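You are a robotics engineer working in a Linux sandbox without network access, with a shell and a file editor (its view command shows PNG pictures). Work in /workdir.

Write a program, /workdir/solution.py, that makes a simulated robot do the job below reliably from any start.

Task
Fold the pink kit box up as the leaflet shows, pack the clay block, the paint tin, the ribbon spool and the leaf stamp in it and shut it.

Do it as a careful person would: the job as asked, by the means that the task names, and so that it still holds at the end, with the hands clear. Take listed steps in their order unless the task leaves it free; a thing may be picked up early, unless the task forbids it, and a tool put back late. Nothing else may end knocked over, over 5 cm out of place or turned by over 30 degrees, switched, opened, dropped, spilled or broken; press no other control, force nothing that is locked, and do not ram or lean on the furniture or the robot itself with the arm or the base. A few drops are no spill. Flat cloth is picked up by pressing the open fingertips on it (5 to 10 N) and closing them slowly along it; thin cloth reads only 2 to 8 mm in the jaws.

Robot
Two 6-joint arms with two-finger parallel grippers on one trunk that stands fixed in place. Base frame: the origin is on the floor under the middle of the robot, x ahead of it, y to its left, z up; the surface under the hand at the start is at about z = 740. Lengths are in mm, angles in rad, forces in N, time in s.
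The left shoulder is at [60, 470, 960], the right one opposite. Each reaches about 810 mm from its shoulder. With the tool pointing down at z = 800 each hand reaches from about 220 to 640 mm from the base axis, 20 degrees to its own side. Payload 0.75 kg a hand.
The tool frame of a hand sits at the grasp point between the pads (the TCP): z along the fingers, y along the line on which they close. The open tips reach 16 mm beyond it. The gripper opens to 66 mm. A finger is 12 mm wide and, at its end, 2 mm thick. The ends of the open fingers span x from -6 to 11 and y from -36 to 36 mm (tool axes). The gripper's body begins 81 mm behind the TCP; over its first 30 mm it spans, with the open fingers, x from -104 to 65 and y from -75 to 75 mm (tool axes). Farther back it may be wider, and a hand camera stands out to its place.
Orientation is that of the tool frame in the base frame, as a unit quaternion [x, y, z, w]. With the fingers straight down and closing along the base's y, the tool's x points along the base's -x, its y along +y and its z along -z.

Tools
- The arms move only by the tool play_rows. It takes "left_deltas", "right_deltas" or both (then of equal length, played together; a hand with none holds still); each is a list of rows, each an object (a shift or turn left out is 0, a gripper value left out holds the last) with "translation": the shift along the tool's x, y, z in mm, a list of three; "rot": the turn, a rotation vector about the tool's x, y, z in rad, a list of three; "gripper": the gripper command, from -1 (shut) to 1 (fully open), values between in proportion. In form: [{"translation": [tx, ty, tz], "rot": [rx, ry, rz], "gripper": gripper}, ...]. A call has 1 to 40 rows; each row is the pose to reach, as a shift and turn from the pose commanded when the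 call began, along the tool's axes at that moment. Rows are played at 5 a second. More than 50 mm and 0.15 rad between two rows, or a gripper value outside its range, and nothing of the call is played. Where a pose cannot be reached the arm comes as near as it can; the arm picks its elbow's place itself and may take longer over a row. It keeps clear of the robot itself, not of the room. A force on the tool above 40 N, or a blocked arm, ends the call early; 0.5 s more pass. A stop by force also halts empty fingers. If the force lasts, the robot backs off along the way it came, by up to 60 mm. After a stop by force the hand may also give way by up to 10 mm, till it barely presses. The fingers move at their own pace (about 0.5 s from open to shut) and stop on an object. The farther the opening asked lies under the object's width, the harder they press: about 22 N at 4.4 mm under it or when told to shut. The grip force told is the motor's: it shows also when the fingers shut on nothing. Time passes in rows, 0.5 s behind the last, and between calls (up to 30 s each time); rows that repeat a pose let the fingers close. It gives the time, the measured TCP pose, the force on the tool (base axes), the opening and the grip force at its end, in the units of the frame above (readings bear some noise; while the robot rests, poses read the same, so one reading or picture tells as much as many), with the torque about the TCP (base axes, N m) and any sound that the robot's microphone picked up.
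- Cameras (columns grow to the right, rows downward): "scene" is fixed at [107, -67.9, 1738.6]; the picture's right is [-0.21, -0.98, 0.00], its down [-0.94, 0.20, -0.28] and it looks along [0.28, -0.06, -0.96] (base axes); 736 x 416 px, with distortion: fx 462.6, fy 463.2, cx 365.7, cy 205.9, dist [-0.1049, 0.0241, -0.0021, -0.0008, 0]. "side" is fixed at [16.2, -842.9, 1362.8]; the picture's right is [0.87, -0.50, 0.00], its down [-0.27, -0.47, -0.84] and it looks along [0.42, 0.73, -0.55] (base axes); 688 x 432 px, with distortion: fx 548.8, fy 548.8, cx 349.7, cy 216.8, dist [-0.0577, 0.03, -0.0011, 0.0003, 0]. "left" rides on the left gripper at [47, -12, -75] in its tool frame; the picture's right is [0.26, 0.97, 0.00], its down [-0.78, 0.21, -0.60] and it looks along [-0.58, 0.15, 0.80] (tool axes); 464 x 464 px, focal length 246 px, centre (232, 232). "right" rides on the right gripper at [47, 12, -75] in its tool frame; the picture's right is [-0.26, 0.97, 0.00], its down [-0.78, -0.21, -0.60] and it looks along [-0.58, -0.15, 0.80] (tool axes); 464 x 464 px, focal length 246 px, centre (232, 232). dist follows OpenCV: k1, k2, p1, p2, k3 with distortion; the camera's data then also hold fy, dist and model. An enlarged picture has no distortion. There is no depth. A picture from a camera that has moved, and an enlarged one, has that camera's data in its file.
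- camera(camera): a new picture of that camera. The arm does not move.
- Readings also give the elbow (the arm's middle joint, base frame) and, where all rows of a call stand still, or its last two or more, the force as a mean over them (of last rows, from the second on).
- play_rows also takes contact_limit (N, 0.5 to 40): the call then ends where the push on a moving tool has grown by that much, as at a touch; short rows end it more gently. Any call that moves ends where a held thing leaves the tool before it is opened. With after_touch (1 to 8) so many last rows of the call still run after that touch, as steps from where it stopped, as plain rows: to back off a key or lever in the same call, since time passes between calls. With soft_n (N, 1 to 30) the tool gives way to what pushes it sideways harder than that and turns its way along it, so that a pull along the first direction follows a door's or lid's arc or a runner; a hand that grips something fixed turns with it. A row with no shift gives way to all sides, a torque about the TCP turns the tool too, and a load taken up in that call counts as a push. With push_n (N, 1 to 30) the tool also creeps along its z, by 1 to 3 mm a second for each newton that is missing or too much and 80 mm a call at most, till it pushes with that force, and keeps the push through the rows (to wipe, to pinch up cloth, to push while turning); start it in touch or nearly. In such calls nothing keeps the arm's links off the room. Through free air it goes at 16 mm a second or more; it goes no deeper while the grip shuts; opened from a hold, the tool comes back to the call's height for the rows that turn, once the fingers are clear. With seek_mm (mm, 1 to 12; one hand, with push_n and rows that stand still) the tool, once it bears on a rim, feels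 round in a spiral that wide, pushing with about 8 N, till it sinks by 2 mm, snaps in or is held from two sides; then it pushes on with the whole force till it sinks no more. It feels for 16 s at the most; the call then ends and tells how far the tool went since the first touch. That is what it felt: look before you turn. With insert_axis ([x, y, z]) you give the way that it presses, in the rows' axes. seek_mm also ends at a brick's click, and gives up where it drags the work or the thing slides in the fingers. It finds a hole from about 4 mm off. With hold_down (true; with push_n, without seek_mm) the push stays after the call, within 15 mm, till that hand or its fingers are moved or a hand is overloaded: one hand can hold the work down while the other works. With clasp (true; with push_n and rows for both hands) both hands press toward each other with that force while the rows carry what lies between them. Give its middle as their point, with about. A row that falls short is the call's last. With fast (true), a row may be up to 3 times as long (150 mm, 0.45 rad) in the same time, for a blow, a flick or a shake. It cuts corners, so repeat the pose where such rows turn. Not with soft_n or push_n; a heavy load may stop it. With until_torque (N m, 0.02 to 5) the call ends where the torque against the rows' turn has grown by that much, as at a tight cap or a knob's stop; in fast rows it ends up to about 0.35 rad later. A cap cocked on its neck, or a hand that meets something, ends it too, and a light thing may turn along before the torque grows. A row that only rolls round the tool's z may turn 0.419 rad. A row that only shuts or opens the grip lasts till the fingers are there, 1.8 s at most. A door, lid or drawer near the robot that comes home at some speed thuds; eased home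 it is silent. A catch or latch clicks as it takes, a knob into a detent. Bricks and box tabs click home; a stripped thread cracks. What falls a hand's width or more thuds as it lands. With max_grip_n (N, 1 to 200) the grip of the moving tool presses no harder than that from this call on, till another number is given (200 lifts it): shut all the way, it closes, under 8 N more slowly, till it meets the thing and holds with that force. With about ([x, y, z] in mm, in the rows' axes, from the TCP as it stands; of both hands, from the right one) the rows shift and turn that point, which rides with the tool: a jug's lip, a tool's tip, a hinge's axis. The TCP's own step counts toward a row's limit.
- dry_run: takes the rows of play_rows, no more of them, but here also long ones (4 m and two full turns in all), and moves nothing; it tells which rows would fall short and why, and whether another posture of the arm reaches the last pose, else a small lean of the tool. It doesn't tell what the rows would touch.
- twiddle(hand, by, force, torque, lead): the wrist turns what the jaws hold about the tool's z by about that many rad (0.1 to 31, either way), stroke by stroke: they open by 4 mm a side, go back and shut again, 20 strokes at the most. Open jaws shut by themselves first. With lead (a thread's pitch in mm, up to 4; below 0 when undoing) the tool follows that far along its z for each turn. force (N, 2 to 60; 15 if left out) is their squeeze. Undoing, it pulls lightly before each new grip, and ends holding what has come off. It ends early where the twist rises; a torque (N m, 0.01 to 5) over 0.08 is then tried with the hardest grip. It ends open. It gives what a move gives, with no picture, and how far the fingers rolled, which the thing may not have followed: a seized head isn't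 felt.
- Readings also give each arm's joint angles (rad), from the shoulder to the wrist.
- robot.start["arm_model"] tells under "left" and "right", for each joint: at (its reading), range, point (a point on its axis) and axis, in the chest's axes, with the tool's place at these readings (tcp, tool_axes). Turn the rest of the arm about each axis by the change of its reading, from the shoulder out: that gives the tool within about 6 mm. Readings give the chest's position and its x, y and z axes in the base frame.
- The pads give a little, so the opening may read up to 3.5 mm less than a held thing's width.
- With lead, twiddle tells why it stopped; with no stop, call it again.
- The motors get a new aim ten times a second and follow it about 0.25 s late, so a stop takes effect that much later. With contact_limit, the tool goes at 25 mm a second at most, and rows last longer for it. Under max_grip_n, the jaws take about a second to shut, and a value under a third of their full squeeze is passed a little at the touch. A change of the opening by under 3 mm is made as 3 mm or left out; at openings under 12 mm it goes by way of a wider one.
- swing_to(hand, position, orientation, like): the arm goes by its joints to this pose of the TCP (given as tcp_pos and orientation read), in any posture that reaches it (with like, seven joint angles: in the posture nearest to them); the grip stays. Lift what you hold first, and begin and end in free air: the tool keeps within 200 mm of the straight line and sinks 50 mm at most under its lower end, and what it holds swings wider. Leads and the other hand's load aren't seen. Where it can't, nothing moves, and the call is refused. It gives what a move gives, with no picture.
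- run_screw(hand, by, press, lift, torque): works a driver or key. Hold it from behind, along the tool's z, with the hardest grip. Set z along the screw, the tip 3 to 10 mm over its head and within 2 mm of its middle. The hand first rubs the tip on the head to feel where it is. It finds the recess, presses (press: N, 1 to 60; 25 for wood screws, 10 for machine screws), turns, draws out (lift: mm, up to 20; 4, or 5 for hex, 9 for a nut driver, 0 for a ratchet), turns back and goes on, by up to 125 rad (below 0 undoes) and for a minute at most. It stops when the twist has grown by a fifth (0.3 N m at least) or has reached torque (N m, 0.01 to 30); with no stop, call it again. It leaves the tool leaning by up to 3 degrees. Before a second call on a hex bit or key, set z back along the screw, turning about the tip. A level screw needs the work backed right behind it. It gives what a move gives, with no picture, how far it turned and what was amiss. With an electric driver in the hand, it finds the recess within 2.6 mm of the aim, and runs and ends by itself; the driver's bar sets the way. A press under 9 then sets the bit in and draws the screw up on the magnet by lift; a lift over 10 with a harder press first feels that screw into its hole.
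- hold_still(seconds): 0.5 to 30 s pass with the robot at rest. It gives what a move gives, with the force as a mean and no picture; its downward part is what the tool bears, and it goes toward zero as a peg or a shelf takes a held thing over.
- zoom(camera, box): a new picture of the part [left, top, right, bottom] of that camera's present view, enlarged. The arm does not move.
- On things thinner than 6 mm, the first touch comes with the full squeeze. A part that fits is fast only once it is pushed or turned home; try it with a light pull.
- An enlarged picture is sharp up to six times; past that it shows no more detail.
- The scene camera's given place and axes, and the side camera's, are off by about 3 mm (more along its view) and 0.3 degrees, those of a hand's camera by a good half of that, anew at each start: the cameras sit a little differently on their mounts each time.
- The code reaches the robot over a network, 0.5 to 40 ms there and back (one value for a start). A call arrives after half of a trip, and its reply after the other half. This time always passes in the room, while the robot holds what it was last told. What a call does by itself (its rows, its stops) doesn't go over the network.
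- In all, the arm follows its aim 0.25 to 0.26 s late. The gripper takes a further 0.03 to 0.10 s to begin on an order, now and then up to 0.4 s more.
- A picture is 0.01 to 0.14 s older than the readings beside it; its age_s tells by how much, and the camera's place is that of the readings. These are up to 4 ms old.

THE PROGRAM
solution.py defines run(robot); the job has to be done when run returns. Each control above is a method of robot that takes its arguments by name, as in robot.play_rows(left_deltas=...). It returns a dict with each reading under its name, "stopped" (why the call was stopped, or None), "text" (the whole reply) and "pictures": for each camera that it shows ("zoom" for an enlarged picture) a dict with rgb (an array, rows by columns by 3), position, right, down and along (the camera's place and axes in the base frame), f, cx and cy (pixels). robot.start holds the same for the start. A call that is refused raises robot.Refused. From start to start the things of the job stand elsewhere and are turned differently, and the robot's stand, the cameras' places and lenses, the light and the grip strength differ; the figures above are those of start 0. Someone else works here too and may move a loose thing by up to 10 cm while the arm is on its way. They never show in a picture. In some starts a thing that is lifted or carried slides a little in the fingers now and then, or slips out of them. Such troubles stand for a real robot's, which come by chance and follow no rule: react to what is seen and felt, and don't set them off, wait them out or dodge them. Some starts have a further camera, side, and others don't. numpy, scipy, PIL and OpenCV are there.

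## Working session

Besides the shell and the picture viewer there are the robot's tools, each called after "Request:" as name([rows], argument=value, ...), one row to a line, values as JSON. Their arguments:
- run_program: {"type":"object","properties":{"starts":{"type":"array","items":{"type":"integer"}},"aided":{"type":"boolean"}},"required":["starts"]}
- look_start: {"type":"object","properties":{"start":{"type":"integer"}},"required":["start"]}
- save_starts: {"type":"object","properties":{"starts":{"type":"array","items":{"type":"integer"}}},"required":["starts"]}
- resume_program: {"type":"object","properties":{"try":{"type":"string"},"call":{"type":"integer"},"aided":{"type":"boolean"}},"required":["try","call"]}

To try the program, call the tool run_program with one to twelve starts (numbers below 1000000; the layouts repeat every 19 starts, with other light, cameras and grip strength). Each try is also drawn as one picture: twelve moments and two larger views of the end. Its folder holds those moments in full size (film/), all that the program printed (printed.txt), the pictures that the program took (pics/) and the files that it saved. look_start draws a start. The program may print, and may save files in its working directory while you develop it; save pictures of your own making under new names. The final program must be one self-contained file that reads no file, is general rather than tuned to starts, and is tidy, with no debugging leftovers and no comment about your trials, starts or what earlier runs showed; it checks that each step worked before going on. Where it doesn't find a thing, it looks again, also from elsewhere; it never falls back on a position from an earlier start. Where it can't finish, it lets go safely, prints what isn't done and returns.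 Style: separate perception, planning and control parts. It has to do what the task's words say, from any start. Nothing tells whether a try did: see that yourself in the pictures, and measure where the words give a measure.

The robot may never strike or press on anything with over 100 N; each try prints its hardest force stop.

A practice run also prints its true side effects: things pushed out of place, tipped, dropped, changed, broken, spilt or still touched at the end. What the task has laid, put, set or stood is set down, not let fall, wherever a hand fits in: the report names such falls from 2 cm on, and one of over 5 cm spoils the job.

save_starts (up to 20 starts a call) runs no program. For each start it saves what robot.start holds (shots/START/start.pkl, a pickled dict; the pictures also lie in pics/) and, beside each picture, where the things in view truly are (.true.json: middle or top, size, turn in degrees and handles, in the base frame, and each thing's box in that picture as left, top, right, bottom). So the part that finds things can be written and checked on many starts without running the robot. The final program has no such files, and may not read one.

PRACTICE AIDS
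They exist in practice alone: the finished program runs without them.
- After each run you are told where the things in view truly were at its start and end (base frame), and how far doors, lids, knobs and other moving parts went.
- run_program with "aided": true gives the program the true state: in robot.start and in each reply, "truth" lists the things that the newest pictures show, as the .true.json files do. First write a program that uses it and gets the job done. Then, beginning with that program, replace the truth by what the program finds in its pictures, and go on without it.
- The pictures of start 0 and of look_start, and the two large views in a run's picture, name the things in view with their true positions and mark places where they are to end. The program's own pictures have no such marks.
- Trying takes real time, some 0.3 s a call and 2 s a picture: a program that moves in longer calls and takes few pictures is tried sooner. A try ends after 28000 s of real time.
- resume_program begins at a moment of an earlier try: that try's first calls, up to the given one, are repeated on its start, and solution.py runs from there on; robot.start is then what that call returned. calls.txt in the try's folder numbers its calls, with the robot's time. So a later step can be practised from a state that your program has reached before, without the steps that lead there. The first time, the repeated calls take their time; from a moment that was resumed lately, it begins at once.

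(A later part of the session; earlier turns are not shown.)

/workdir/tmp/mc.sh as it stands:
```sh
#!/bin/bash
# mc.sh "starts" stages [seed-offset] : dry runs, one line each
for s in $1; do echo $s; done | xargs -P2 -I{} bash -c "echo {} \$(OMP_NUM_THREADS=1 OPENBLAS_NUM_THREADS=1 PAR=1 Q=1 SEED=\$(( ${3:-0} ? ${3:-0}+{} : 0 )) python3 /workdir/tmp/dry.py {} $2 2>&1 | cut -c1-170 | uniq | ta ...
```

```bash
cd /workdir && ls *.png tmp/*leaf* runs/00[0-9]*/pics 2>/dev/null | head -40; sed -n 126,551p src/5_planning.py | grep -v "^$"
```

```text
tmp/leaf.py
tmp/leaflet.png
tmp/leaflets.pkl

runs/002_start0/pics:
000_left.json
000_left.png
000_right.json
000_right.png
000_scene.json
000_scene.png
000_side.json
000_side.png
001_zoom.json
001_zoom.png
002_zoom.json
002_zoom.png
003_zoom.json
003_zoom.png
004_zoom.json
004_zoom.png
005_zoom.json
005_zoom.png

runs/003_start0/pics:
000_left.json
000_left.png
000_right.json
000_right.png
000_scene.json
000_scene.png
000_side.json
000_side.png
002_right.json
002_right.png
003_zoom.json
003_zoom.png
004_zoom.json
004_zoom.png
005_zoom.json
HOLD_FORCE, SLIDE_FORCE, EDGE_FORCE, PLANT_FORCE = 21.0, 17.0, 14.0, 6.0
SETTING_TIME = 25  # s for which a crease is held, so that it sets and springs back less
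LIFTED_REST, BACK_REST = 14, 24  # where the back wall comes to rest under the lid's weight, once lifted and once upright
LEANS = (0, 10, -10, 20, -20, 30, -30)
def spring_back(bent):
    return 0.53 * max(bent - 7, 0)
def crease_moment(length, bent):
    """What a crease takes on its first bending, in N mm. It gives way at about 20 degrees."""
    return length * np.interp(bent, (0, 20, 30, 60, 90, 130, 175), (0, 2.4, 2.25, 1.5, 1.25, 1.9, 2.7))
def swing(out, inward, degrees):
    return np.cos(np.radians(degrees)) * out + np.sin(np.radians(degrees)) * inward
def named(part, ways):
    return [way._replace(part=part) for way in ways]
def part_of(ways, *parts):
    return [way for way in ways if way.part in parts]
def by_pad(pad, closing, R, gap, push=NO_FORCE, step=ROW_SHIFT):
    """The way that brings the tip of the finger behind `closing` to a point."""
    jaw = R[:, 1] * np.sign(R[:, 1] @ closing)
    return Way(pad + jaw * gap / 2, R, gap, push, step)
def press_ways(box, spot, closing, pitch, lean, flip, force):
    """Shut fingers come down on a spot of the flat card and press."""
    R = tool_axes(box.R @ heading(closing), pitch, lean, flip)
    tip = box.at(*spot, CARD + 6 * abs(R[2, 0]))
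    return [Way(tip + 62 * UP, R, 0), Way(tip + 8 * UP, R, 0, step=20), Way(tip, R, 0, -force * UP, 5)]
def postures(ways, hands, cost=0.0, most=45, **fixed):
    """All the ways of holding shut fingers for a stroke, tilted by no more than `most`."""
    tilts = ((0, 0), (15, 0), (30, 0), (0, 20), (0, -20), (25, 20), (25, -20), (40, 0), (36, 24), (36, -24))
    return [Stroke(hand, partial(ways, closing=closing, pitch=pitch, lean=lean, flip=flip, **fixed),
                   cost + pitch / 10 + abs(lean) / 6)
            for hand, closing, (pitch, lean), flip in itertools.product(hands, range(0, 360, 45), tilts, (1, -1))
            if np.hypot(pitch, lean) <= most]
def presses(hands, spots, force=HOLD_FORCE):
    """All the ways of pressing on one of the spots, which are (u, v, cost)."""
    return [stroke for *spot, cost in spots for stroke in postures(press_ways, hands, cost, spot=spot, force=force)]
def holding_spots(panel, lifted, us, vs):
    """Spots on a panel to hold it against a lift and a push at the point `lifted` beyond its edge.
    A spot costs the more, the easier the panel would tip up or turn about it.
    """
    edges = np.array([PANELS[panel].outline.min(0), PANELS[panel].outline.max(0)])
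    beside = (edges[0] < lifted) & (lifted < edges[1])
    leverage = {spot: np.min(np.abs(edges - spot) / np.abs(edges - lifted)) for spot in itertools.product(us, vs)}
    return [(*spot, 40 * max(0.35 - share, 0) + np.abs(np.subtract(spot, lifted)) @ beside / 6)
            for spot, share in leverage.items() if share > 0.2]
def raise_ways(box, name, size, last, along, lean, twist, flip, gap=26, dwell=0):
    """One finger gets under a flat panel and bends it over to the angle `last`.
    The fingertip stands on the table with one corner against the card's edge. It leans so that
    this corner lifts the edge, and turns so that its other corner goes under the card.
    size is the panel's width out of the hinge, the hinge's length, and the finger's lever.
    """
    (hinge, out, up), (width, length, lever) = box.crease(name), size
    hinge, angle = hinge + along * np.cross(up, out), box.angles[name]
    def way(radial, height, pitch, lean=0.0, yaw=0.0, push=NO_FORCE, step=6, gap=OPEN):
        R = turn(up, -yaw * twist) @ tool_axes(-out, pitch, lean, flip)
        pad = hinge + (radial + 6 * abs(R[:, 0] @ out)) * out + (height - CARD / 2 + 6 * abs(R[2, 0])) * up
        return by_pad(pad, -out, R, gap, push, step)
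    if angle < 45:
        edge, planted = -EDGE_FORCE * out, -PLANT_FORCE * up
        ways = [way(width + 7, 66, 4, 0, 6), way(width + 7, 8, 4, 0, 6, step=20), way(width + 6, 0, 4, 0, 6, planted),
                way(width, 0, 4, 0, 6, edge + planted, 3), way(width, 0, 4, 0, 6, edge + planted * 0.7)._replace(feel=(-out,))]
        ways += [way(width, 0, 4, lean * twist, 6, edge + planted * 0.7) for lean in (5, 10, 15)]
        ways += [way(width - pitch / 10, 0, pitch, 15 * twist, yaw, edge * 0.9 + planted * 0.7)
                 for pitch, yaw in ((7, -1), (12, -8), (18, -8), (24, -8), (30, -8))]
        radius = min(width, 88)
        for bent in steps(4, 32 if width < 60 else 44, 4):
            radial, height = width - radius + radius * np.cos(np.radians(bent)), radius * np.sin(np.radians(bent))
            lift = max(crease_moment(length, bent * radius / width) - 11 * height, 0) / radial
            ways.append(way(radial - 3.5, height - 4, 30, 15 * twist, -8, lift * up - 11 * out))
        ways[-1] = ways[-1]._replace(folds={name: np.degrees(np.arctan2(height, radial))})
    else:
        ways = [way(width + 6, 66, 4, lean), way(width + 6, 24, 22, lean, step=20)]
    first, rest = 40, spring_back(last)
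    for bent in np.r_[first, steps(first, last, 8)]:
        radius = lever + np.interp(bent, (first, 62, 110, 170), (4, 0, 0, -8))
        point = swing(out, up, bent) * radius + swing(out, up, bent - 90) * CARD / 2
        push = swing(out, up, max(bent, 62) + 90) * crease_moment(length, bent) / lever
        settled = np.interp(bent, (first, 75), (0, 1)) if angle < 45 else 1
        ways.append(way(point @ out, point @ up + CARD / 2, np.interp(bent, (first, 90), (30, 12)),
                        15 * twist + settled * (lean - 15 * twist), -8 * (1 - settled), push,
                        gap=np.interp(bent, (first, 90, 135, 160), (OPEN, gap, gap, 0))))
    ways[-1] = ways[-1]._replace(firm=(unit(push),), dwell=dwell)
    for bent in steps(last, rest, 14):
        point = swing(out, up, bent) * np.interp(bent, (rest + 8, last), (width + 9, radius))
        ways.append(way(point @ out + 2, point @ up + 3, 10, lean, step=20, gap=ways[-1].gap))
    return ways + [way(point @ out + 2, width + 24, 10, lean, step=25, gap=ways[-1].gap)]
def ear_ways(box, name, last, along, lean, sway, flip):
    """The fingers take an ear from above, `along` from its hinge, and turn it in to the angle `last`.
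    On the way their lean changes by `sway`. They end over the place where the ear was.
    """
    hinge, out, inward = box.crease(name)
    rise = np.cross(out, inward) * np.sign(np.cross(out, inward) @ UP)
    def way(bent, gap, lift=0.0, step=8):
        y = flip * swing(out, inward, bent + 90)
        z = swing(-rise, swing(out, inward, bent), lean + sway * bent / last)
        return Way(hinge + along * swing(out, inward, bent) + (lift - 9) * rise, np.column_stack([np.cross(y, z), y, z]),
                   gap, step=step)
    first, rest = box.angles[name], spring_back(last)
    return ([way(first, 28, 55), way(first, 28, step=15), way(first, 0), way(first, 0)]
            + [way(bent, 0) for bent in np.r_[steps(first, last, 7), last, steps(last, rest, 14)]]
            + [way(rest, 26), way(rest, 26), way(rest, 26, 55, 20), way(first, 28, 55, 30)])
def flank(R, direction, depth):
    """How far shut fingers stand out from their tips in a level direction, up to `depth` above the tips."""
    length = depth / -R[2, 2]
    x, y = np.abs(direction @ R[:, :2])
    return max(6 * x + 2 * y, (6 + length / 4) * x + (2 + length * 0.37) * y - length * direction @ R[:, 2])
def tuck_ways(box, name, closing, pitch, lean, flip):
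    """Shut fingers push an ear round till it lies flat against the inside of its wall."""
    hinge, out, inward = box.crease(name)
    R = tool_axes(box.R @ heading(closing), pitch, lean, flip)
    def way(bent, force=0.0, rise=0.0, step=9):
        normal = swing(out, inward, bent + 90)
        tip = hinge + 31 * swing(out, inward, bent) - (flank(R, normal, 14) + CARD / 2) * normal + (8 + rise) * UP
        return Way(tip, R, 0, force * normal, step)
    first = -18
    flat = way(178, 9)._replace(firm=(inward,))
    return ([way(first, rise=42), way(first, step=15)] + [way(bent, 3) for bent in steps(first, 170, 12)]
            + [flat, flat] + [way(bent, step=15) for bent in steps(178, 66, 20)] + [way(66, rise=42, step=20)])
def astride(inner, outer, lean, flip):
    """The way that has one fingertip at each of two points."""
    span = inner - outer
    pitch = np.degrees(np.arcsin(unit(span)[2]))
    return Way((inner + outer) / 2, tool_axes(unit(span * [1, 1, 0]), pitch, lean, flip), np.linalg.norm(span))
def prop_ways(box, along, lean, flip):
    """One finger presses on the base while the other stands the right-hand wall upright, and lets it go again."""
    def way(height, gap, push=NO_FORCE, step=5):
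        R = tool_axes(box.v, np.interp(gap, (36, OPEN), (-10, -3)), lean, flip)
        return by_pad(box.at(along, -52, CARD + height + 6 * abs(R[2, 0])), -box.v, R, gap, push, step)
    pressing = -HOLD_FORCE * UP
    return (named("down", [way(62, OPEN), way(8, OPEN, step=20), way(0, OPEN, pressing)])
            + named("in", [way(0, gap, pressing) for gap in steps(OPEN, 36, 4.5)])
            + named("out", [way(0, gap, pressing) for gap in steps(36, 52, 4.5)]))
def roll_ways(box, along, lean, flip):
    """One finger raises the front wall and rolls its top over the ears.
    The other stands the left-hand wall upright till its ear is caught, then goes round the corner and backs
    the front wall. Last both shut low down, and lift a little so that the tabs slide over the base.
    """
    def touch(front, top, inner, lever):
        """The point (u, z) of the inner wall at which the finger pushes, and the direction of the push."""
        out, up = np.eye(2)
        point = [91.5, CARD / 2] + 48.5 * swing(out, up, front) + 7 * swing(out, up, front + top)
        return point + lever * swing(out, up, front + top + inner), swing(out, up, front + top + inner + 90)
    def way(bends, v, span, tilt, force, backed=False):
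        point, normal = touch(*bends)
        u, z = point - (3 + 4 * abs(normal[0]) * (not backed)) * normal
        pad, push = box.at(u, v, z), force * (normal[0] * box.u * (not backed) + normal[1] * UP)
        return astride(pad, pad + box.R @ span(u, z), tilt, flip)._replace(push=push, step=7, firm=EVERY_WAY)
    def at_side(bends, v, tilt, force, width=43):
        return way(bends, v, lambda u, z: [np.clip(74 - u, -24, 10), width, np.clip(38 - z, -44, -16)], tilt, force)
    def over(bent, width, side_force):
        bends = (91, bent, inner + 8, np.interp(bent, (max(top, 40), 92), (lever, 34)))
        rolling = at_side(bends, 44, np.interp(bent, (top + 16, 90), (along, -10)), 8, width)
        return rolling._replace(push=rolling.push - side_force * box.v, firm=(box.u, UP))
    def squeeze(u, z, gap, pitch, push, firm=()):
        return Way(box.at(u, 44, z), tool_axes(-box.u, pitch, lean, flip), gap, box.R @ push, 4, firm)
    front, top, inner = (max(box.angles[name], 4) for name in ("front", "top", "inner"))
    lever, force = (np.interp(top + inner, (30, 80), ends) for ends in ((28, 10), (3, 8)))
    first, *rising = [at_side((bent, top, inner, lever), 71, along, force) for bent in np.r_[front, steps(front, 84, 10)]]
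    beside = first._replace(tip=first.tip - 19 * unit(first.push), push=NO_FORCE, firm=(), step=20)
    clear = beside._replace(tip=beside.tip + 22 * box.u)
    rising = [clear._replace(tip=clear.tip + 48 * UP), clear, beside, first._replace(firm=())] + rising
    catching = [at_side((84, top, inner, lever), v, along, force) for v in steps(71, 44, 9)]
    catching += [over(bent, 43, 4) for bent in np.r_[top + 8, steps(top + 8, 68, 14)]]
    rolled = max(inner + 10, 24)
    rolling = [over(bent, 54, 0) for bent in (68, 80, 92)]
    rolling += [way((91, 94, rolled, 36), 44, lambda u, z: [64 * np.cos(angle), 64 * np.sin(angle), -15],
                    np.interp(angle, (0, 1.3), (lean, -10)), 9) for angle in np.radians(np.linspace(75, 0, 6))]
    rolling += [way((90, 94, bent, 37), 44, lambda u, z: [93 - u, 0, (u - 93) / 4], lean, 10, True)
                for bent in (rolled + 2, max(rolled + 2, 36))]
    rolling[-1] = rolling[-1]._replace(dwell=SETTING_TIME)
    rolling += [squeeze(76, z, 37, pitch, (0, 0, -12), EVERY_WAY)
                for z, pitch in ((20, 8), (15, 4), (11, 2), (7, 0)) if z < 48 - 0.7 * rolled]
    rolling += [squeeze(80, 6, 28, 0, (0, 0, -9), (UP,)), squeeze(84, 6, 18, 0, (0, 0, -4), (box.v,))]
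    return (named("raise", rising) + named("catch", catching) + named("roll", rolling)
            + named("squeeze", [squeeze(88, 6, 0, 0, (8, 0, lift)) for lift in (-3, 0, 3, 3, 3, 3)])
            + named("release", [squeeze(88, 6, gap, 0, (0, 0, -down)) for gap, down in ((0, 22), (0, 22), (0, 12), (24, 6))]))
def seat_ways(box, along, lean, flip, u=87.0):
    """Shut fingers press on top of the rolled wall, which drives its tabs into their slots."""
    R, top = tool_axes(box.v, lean, 0, flip), box.at(u, along, 52)
    return [Way(top + 24 * UP, R, 0), Way(top + 7 * UP, R, 0, step=9, firm=(box.u,)), Way(top, R, 0, -10 * UP, 4),
            Way(top, R, 0, -22 * UP), Way(top, R, 0, -22 * UP), Way(top, R, 0), Way(top + 24 * UP, R, 0, step=12)]
def wall_grip_ways(box, along, lean, flip):
    """The fingers take the rolled front wall from above."""
    R, tip = tool_axes(box.u, 0, lean, flip), box.at(88, along, 28)
    return [Way(tip + 50 * UP, R, 34), Way(tip, R, 34, step=15), Way(tip, R, 0), Way(tip, R, 0)]
def pinch_ways(box, along, lean, flip):
    """The fingers pinch the foot of the rolled wall, which brings its tabs over their slots."""
    R = tool_axes(box.u, 0, lean, flip)
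    foot = Way(box.at(87, along, 4 + 6 * abs(R[2, 0])), R, 34, step=4)
    above = foot._replace(tip=foot.tip + 72 * UP, step=20)
    return ([above, foot._replace(tip=foot.tip + 8 * UP, step=15), foot._replace(firm=EVERY_WAY)]
            + [foot._replace(gap=0)] * 4 + [foot] * 2 + [above])
def lid_lift_ways(box, along, lean, flip, last):
    """The fingers take the right-hand wing and lift the lid by it, which bends the back wall to `last`."""
    def way(bent, gap, rise=0.0, step=14):
        R, t = box.bent({"back": bent}).frames()["lid"]
        pivot = R @ (np.array([along, -82.5, CARD / 2]) + 28 * swing(-np.eye(3)[1], UP, box.angles["wing-"])) + t
        axes = turn(box.v, lean * bent / last) @ tool_axes(box.v, 0, 0, flip)
        return Way(pivot + (8 - rise) * axes[:, 2], axes, gap, step=step)
    first = box.angles["back"]
    return ([way(first, 30, 50), way(first, 30), way(first, 0), way(first, 0)]
            + [way(bent, 0) for bent in np.r_[steps(first, last, 6), last, steps(last, LIFTED_REST, 12)]]
            + [way(LIFTED_REST, 30)] * 2 + [way(LIFTED_REST, 30, 55, 20)])
def on_lid(box, back, lid, along, lean, flip, closing, force=4.0):
    """Shut fingers push the lid's end from outside: their flank on its edge while it is low, then their tips on its face."""
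    slope = back + lid
    R, t = box.bent({"back": back, "lid": lid}).frames()["lid"]
    tilt = np.interp(slope, (20, 90, 135, 180), (16, 24, 24, 20))
    axes = turn(box.v, -tilt) @ turn(box.u, lean) @ tool_axes(box.R @ heading(closing), 0, 0, flip)
    touching = max(slope, 90 - tilt + (14 if closing else 20))
    inward, outward = swing(box.u, -UP, touching), swing(box.u, -UP, touching + 90)
    tip = R @ [-314, along, 0] + t + np.interp(slope, (20, 60), (34, 25)) * inward
    return Way(tip + np.abs(outward @ axes[:, :2]) @ [6, 2] * outward, axes, 0, -force * outward, 14)
def lid_ways(box, last, **hand):
    """Shut fingers push the lid from behind: the back wall rises, and then the lid bends over to `last`."""
    back, lid = box.angles["back"], box.angles["lid"]
    bends = [(bent, np.interp(bent, (back, 90), (lid, lid + 10))) for bent in np.r_[back, steps(back, 90, 8)]]
    ways = [on_lid(box, *bend, **hand) for bend in bends + [(90, bent) for bent in steps(lid + 10, last, 6)]]
    behind = ways[0]._replace(tip=ways[0].tip - 22 * unit(ways[0].push), push=NO_FORCE, step=20)
    return [behind._replace(tip=behind.tip + np.interp(back + lid, (30, 110), (80, 15)) * UP), behind] + ways
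def back_ways(box, **hand):
    """The back wall is pushed upright by the lid, and let down again."""
    *up, upright = lid_ways(box, 12, **hand)
    down = [on_lid(box, bent, 0, force=0, **hand) for bent in steps(90, BACK_REST - 4, 10)]
    behind = down[-1]._replace(tip=down[-1].tip - 15 * box.u)
    return (up + [upright._replace(folds={"back": 90, "lid": 10})] + down
            + [behind, behind._replace(tip=behind.tip + 80 * UP, step=20)])
def pressing_ways(box, **hand):
    """The lid, with its flap in the box, is pressed shut till its creases have set."""
    shut = on_lid(box, 90, 90, force=0, **hand)
    high, low = (shut._replace(tip=shut.tip + rise * UP, step=step) for rise, step in ((60, 25), (20, 5)))
    return [high] + named("press", [shut._replace(push=-10 * UP, step=6, dwell=SETTING_TIME), shut, low, high])
def shut_ways(box, **hand):
    """The lid is bent over till its flap hangs before the front wall, then on till it is in the box, and pressed shut."""
    return (named("over", lid_ways(box, 50, **hand)) + named("near", [on_lid(box, 90, bent, **hand) for bent in (50, 56, 61)])
            + named("in", [on_lid(box, 90, bent, **hand) for bent in steps(61, 84, 4)]) + pressing_ways(box, **hand)[1:])
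def shoehorn_ways(box, along, lean, flip):
    """One finger presses on the front wall's top, and the back of the other scoops the flap into the box.
    The hand leans far out while the flap comes down past the thick part of the finger, and then stands up.
    """
    def way(tilt, force=0.0, rise=0.0, step=4):
        R = turn(box.v, tilt) @ turn(box.u, lean) @ tool_axes(box.u, 0, 0, flip)
        return by_pad(box.at(86.5, along, 53 + rise + 6 * abs(R[2, 0])), -box.u, R, 9, -force * UP, step)
    last = way(29)
    return (named("down", [way(44, rise=30), way(44, rise=8, step=9)._replace(firm=(box.u,))])
            + named("out", [way(44, 16)]) + named("scoop", [way(tilt, 16) for tilt in steps(44, 29, 3)])
            + named("away", [last, last._replace(tip=last.tip - 50 * last.R[:, 2] + 25 * box.u, step=12)]))
def vantages(hand, points, facing):
    """Places from which a hand's camera looks down on one of the points, turned about that far."""
    def ways(_, point, R):
        return [Way(point + 120 * UP + 45 * unit(R[:, 0] * [1, 1, 0]), R, OPEN)]
    return [Stroke(hand, partial(ways, point=point, R=tool_axes(heading(90 + facing + closing), pitch, lean)),
                   (abs(pitch) + abs(lean - 10) + abs(closing)) / 8)
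            for point, closing, pitch, lean in itertools.product(points, (-15, 0, 15), (0, 20, -20), (0, 20, -20))]
def towing(stroke, goal):
    """A stroke that goes on, with its last hold, till the box is at the goal."""
    def ways(box):
        return stroke.ways(box) + [stroke.ways(between(box, goal, part))[-1] for part in (0.5, 1)]
    return stroke._replace(ways=ways)
def variants(ways, alongs, leans=LEANS, hands=HANDS, **fixed):
    """All the ways of making a stroke, the later places along the hinge costing more."""
    return [Stroke(hand, partial(ways, along=along, lean=lean, flip=flip, **fixed), abs(lean) / 4 + rank)
            for hand, (rank, along), lean, flip in itertools.product(hands, enumerate(alongs), leans, (1, -1))]
def raisings(name, alongs, **fixed):
    return [stroke for twist in (1, -1)
            for stroke in variants(raise_ways, alongs, (0, 15 * twist), name=name, twist=twist, **fixed)]
# ---- two hands on the box
# What two hands are to do together: one of the strokes, which takes the folds through the stages,
# and one of the holds. With `close`, the holding fingers may touch standing card.
Work = namedtuple("Work", "strokes holds stages close", defaults=(False,))
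def pair_up(arms, work, box, obstacles):
    """The best stroke and hold for some work."""
    clouds = [box.bent(stage).cloud() for stage in [{}] + work.stages]
    upright = standing(np.vstack(clouds))
    if np.any((upright[:, 0] < CHEST + 2) & (upright[:, 2] > TABLE_Z + 20)):
        raise NoRoom("the card would meet the robot's chest")
    still = clouds[0][np.linalg.norm(clouds[-1] - clouds[0], axis=1) < 15]
    workers = feasible(arms, work.strokes, box, Room(obstacles, still))
    hands = {OTHER[plan.stroke.hand] for plan in workers[:30]}
    room = Room(obstacles, upright) if work.close else Room(np.vstack([obstacles, upright]))
    return best_pair(workers, feasible(arms, [hold for hold in work.holds if hold.hand in hands], box, room))
def side_work(mark):
    name, sign = "side" + mark, SIGN[mark]
    u = 40 if sign > 0 else 0
    spots = holding_spots("base", (u, 134 * sign), (-40, 0, 40), (-10 * sign, -25 * sign, -38 * sign))
    return Work(raisings(name, (-u * sign,), size=(48, 177, 38), last=130, dwell=SETTING_TIME),
                presses(HANDS, spots), [{name: 78}])
def front_ear_work(mark):
    name, sign = "front ear" + mark, SIGN[mark]
    spots = [(u, -sign * v, 0) for u in (0, -30, -60) for v in (20, 50)]
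    strokes = [stroke._replace(cost=stroke.cost + abs(sway) / 6) for sway in (0, -15, -30, -45)
               for stroke in variants(ear_ways, (40, 32), LEANS, name=name, last=138, sway=sway)]
    return Work(strokes, presses(HANDS, spots), [{name: 70}])
def front_work():
    spots = holding_spots("base", (140, 0), (-35, -15, 5, 25), (-40, 0, 40))
    return Work(raisings("front", (0,), size=(101.5, 173, 38), last=92, gap=OPEN), presses(HANDS, spots), [{"front": 44}])
def roll_work():
    return Work(variants(roll_ways, (-35, -28, -42), (0, 10), ["left"]),
                variants(prop_ways, (-15, -30, -45), LEANS[:5], ["right"]), [TRAY], close=True)
def back_ear_work(mark):
    name, sign = "back ear" + mark, SIGN[mark]
    spots = [(u, -sign * v, 0) for u in (40, 10, -170, -200) for v in (20, 50)]
    return Work(postures(tuck_ways, HANDS, most=30, name=name), presses(HANDS, spots), [{name: 92}])
def wing_work(mark):
    name, sign = "wing" + mark, SIGN[mark]
    spots = holding_spots("lid", (-205, 124 * sign), (-185, -205, -225), (0, -12 * sign, -26 * sign))
    return Work(raisings(name, (-21 * sign,), size=(41.3, 160, 31), last=170), presses(HANDS, spots), [{name: 88}])
def flap_work():
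    spots = [(u, v, abs(v + 20) / 8) for u in (-190, -210, -230) for v in (-40, -20, 0, 20)]
    return Work(raisings("flap", (30, 0), size=(40, 160, 30), last=150), presses(HANDS, spots), [{"flap": 76}])
def lid_work(strokes, last):
    spots = [(u, v, 0) for u in (20, 40) for v in (20, 40)]
    return Work(strokes, presses(["left"], spots), [{"back": bent} for bent in steps(0, last, 20)])
def lid_pushes(ways):
    return [stroke for closing in (0, 90) for stroke in variants(ways, (0, -25, 25), LEANS, ["right"], closing=closing)]
def shut_work():
    return Work(lid_pushes(shut_ways), variants(shoehorn_ways, (30, 0, 50), LEANS[:5], ["left"]),
                [{"back": 90, "lid": 70}], close=True)
```

View /workdir/tmp/leaflet.png

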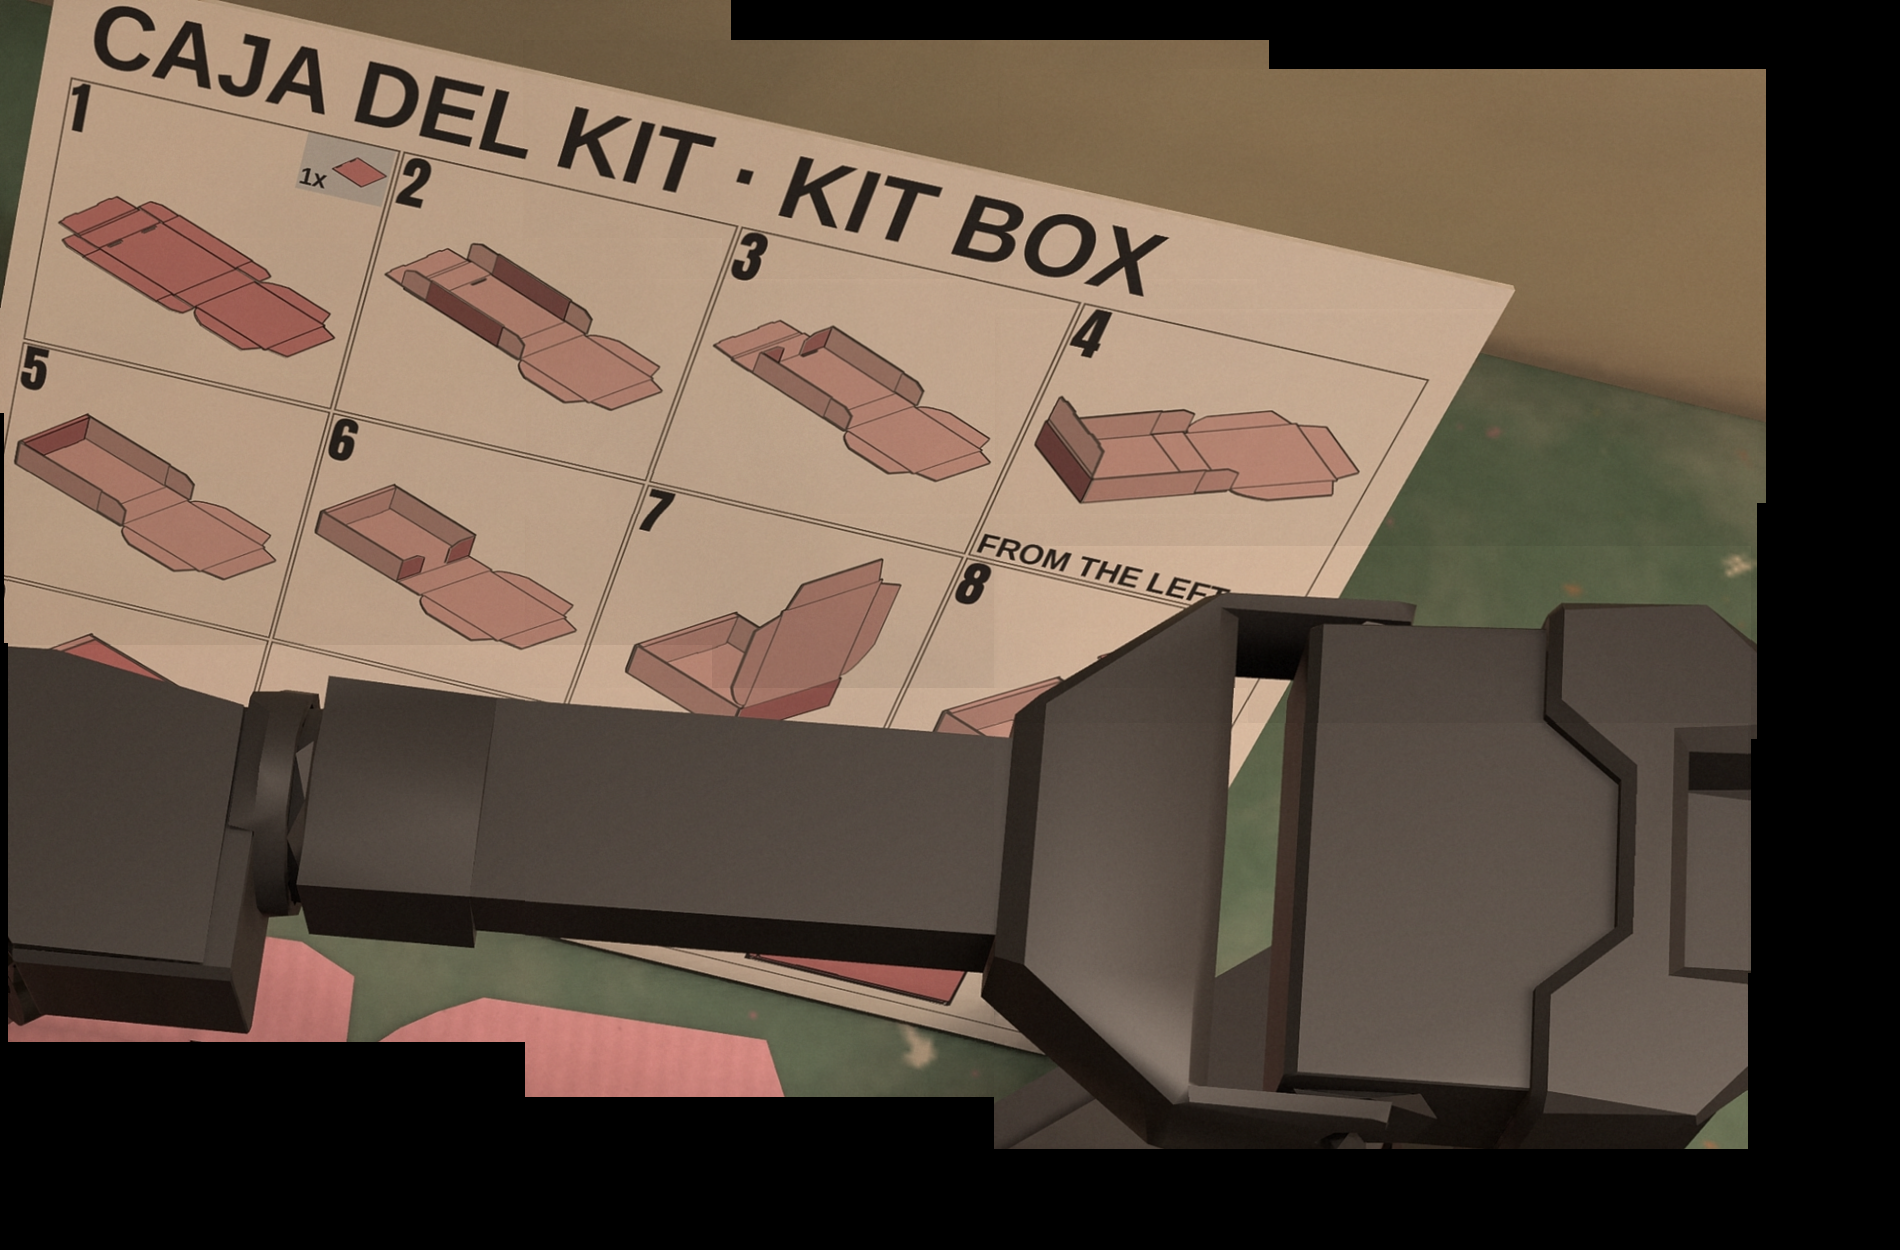

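```bash
cd /workdir && cp tmp/full.py solution.py && cat solution.py && tmp/mc.sh "1 13" side-..press 0
```

```text
exec(open('/workdir/dev.py').read())
QUIET.append(1)
def run(robot):
    stages(robot,['begin','side-..press'])
13 finished|
1 finished|
```

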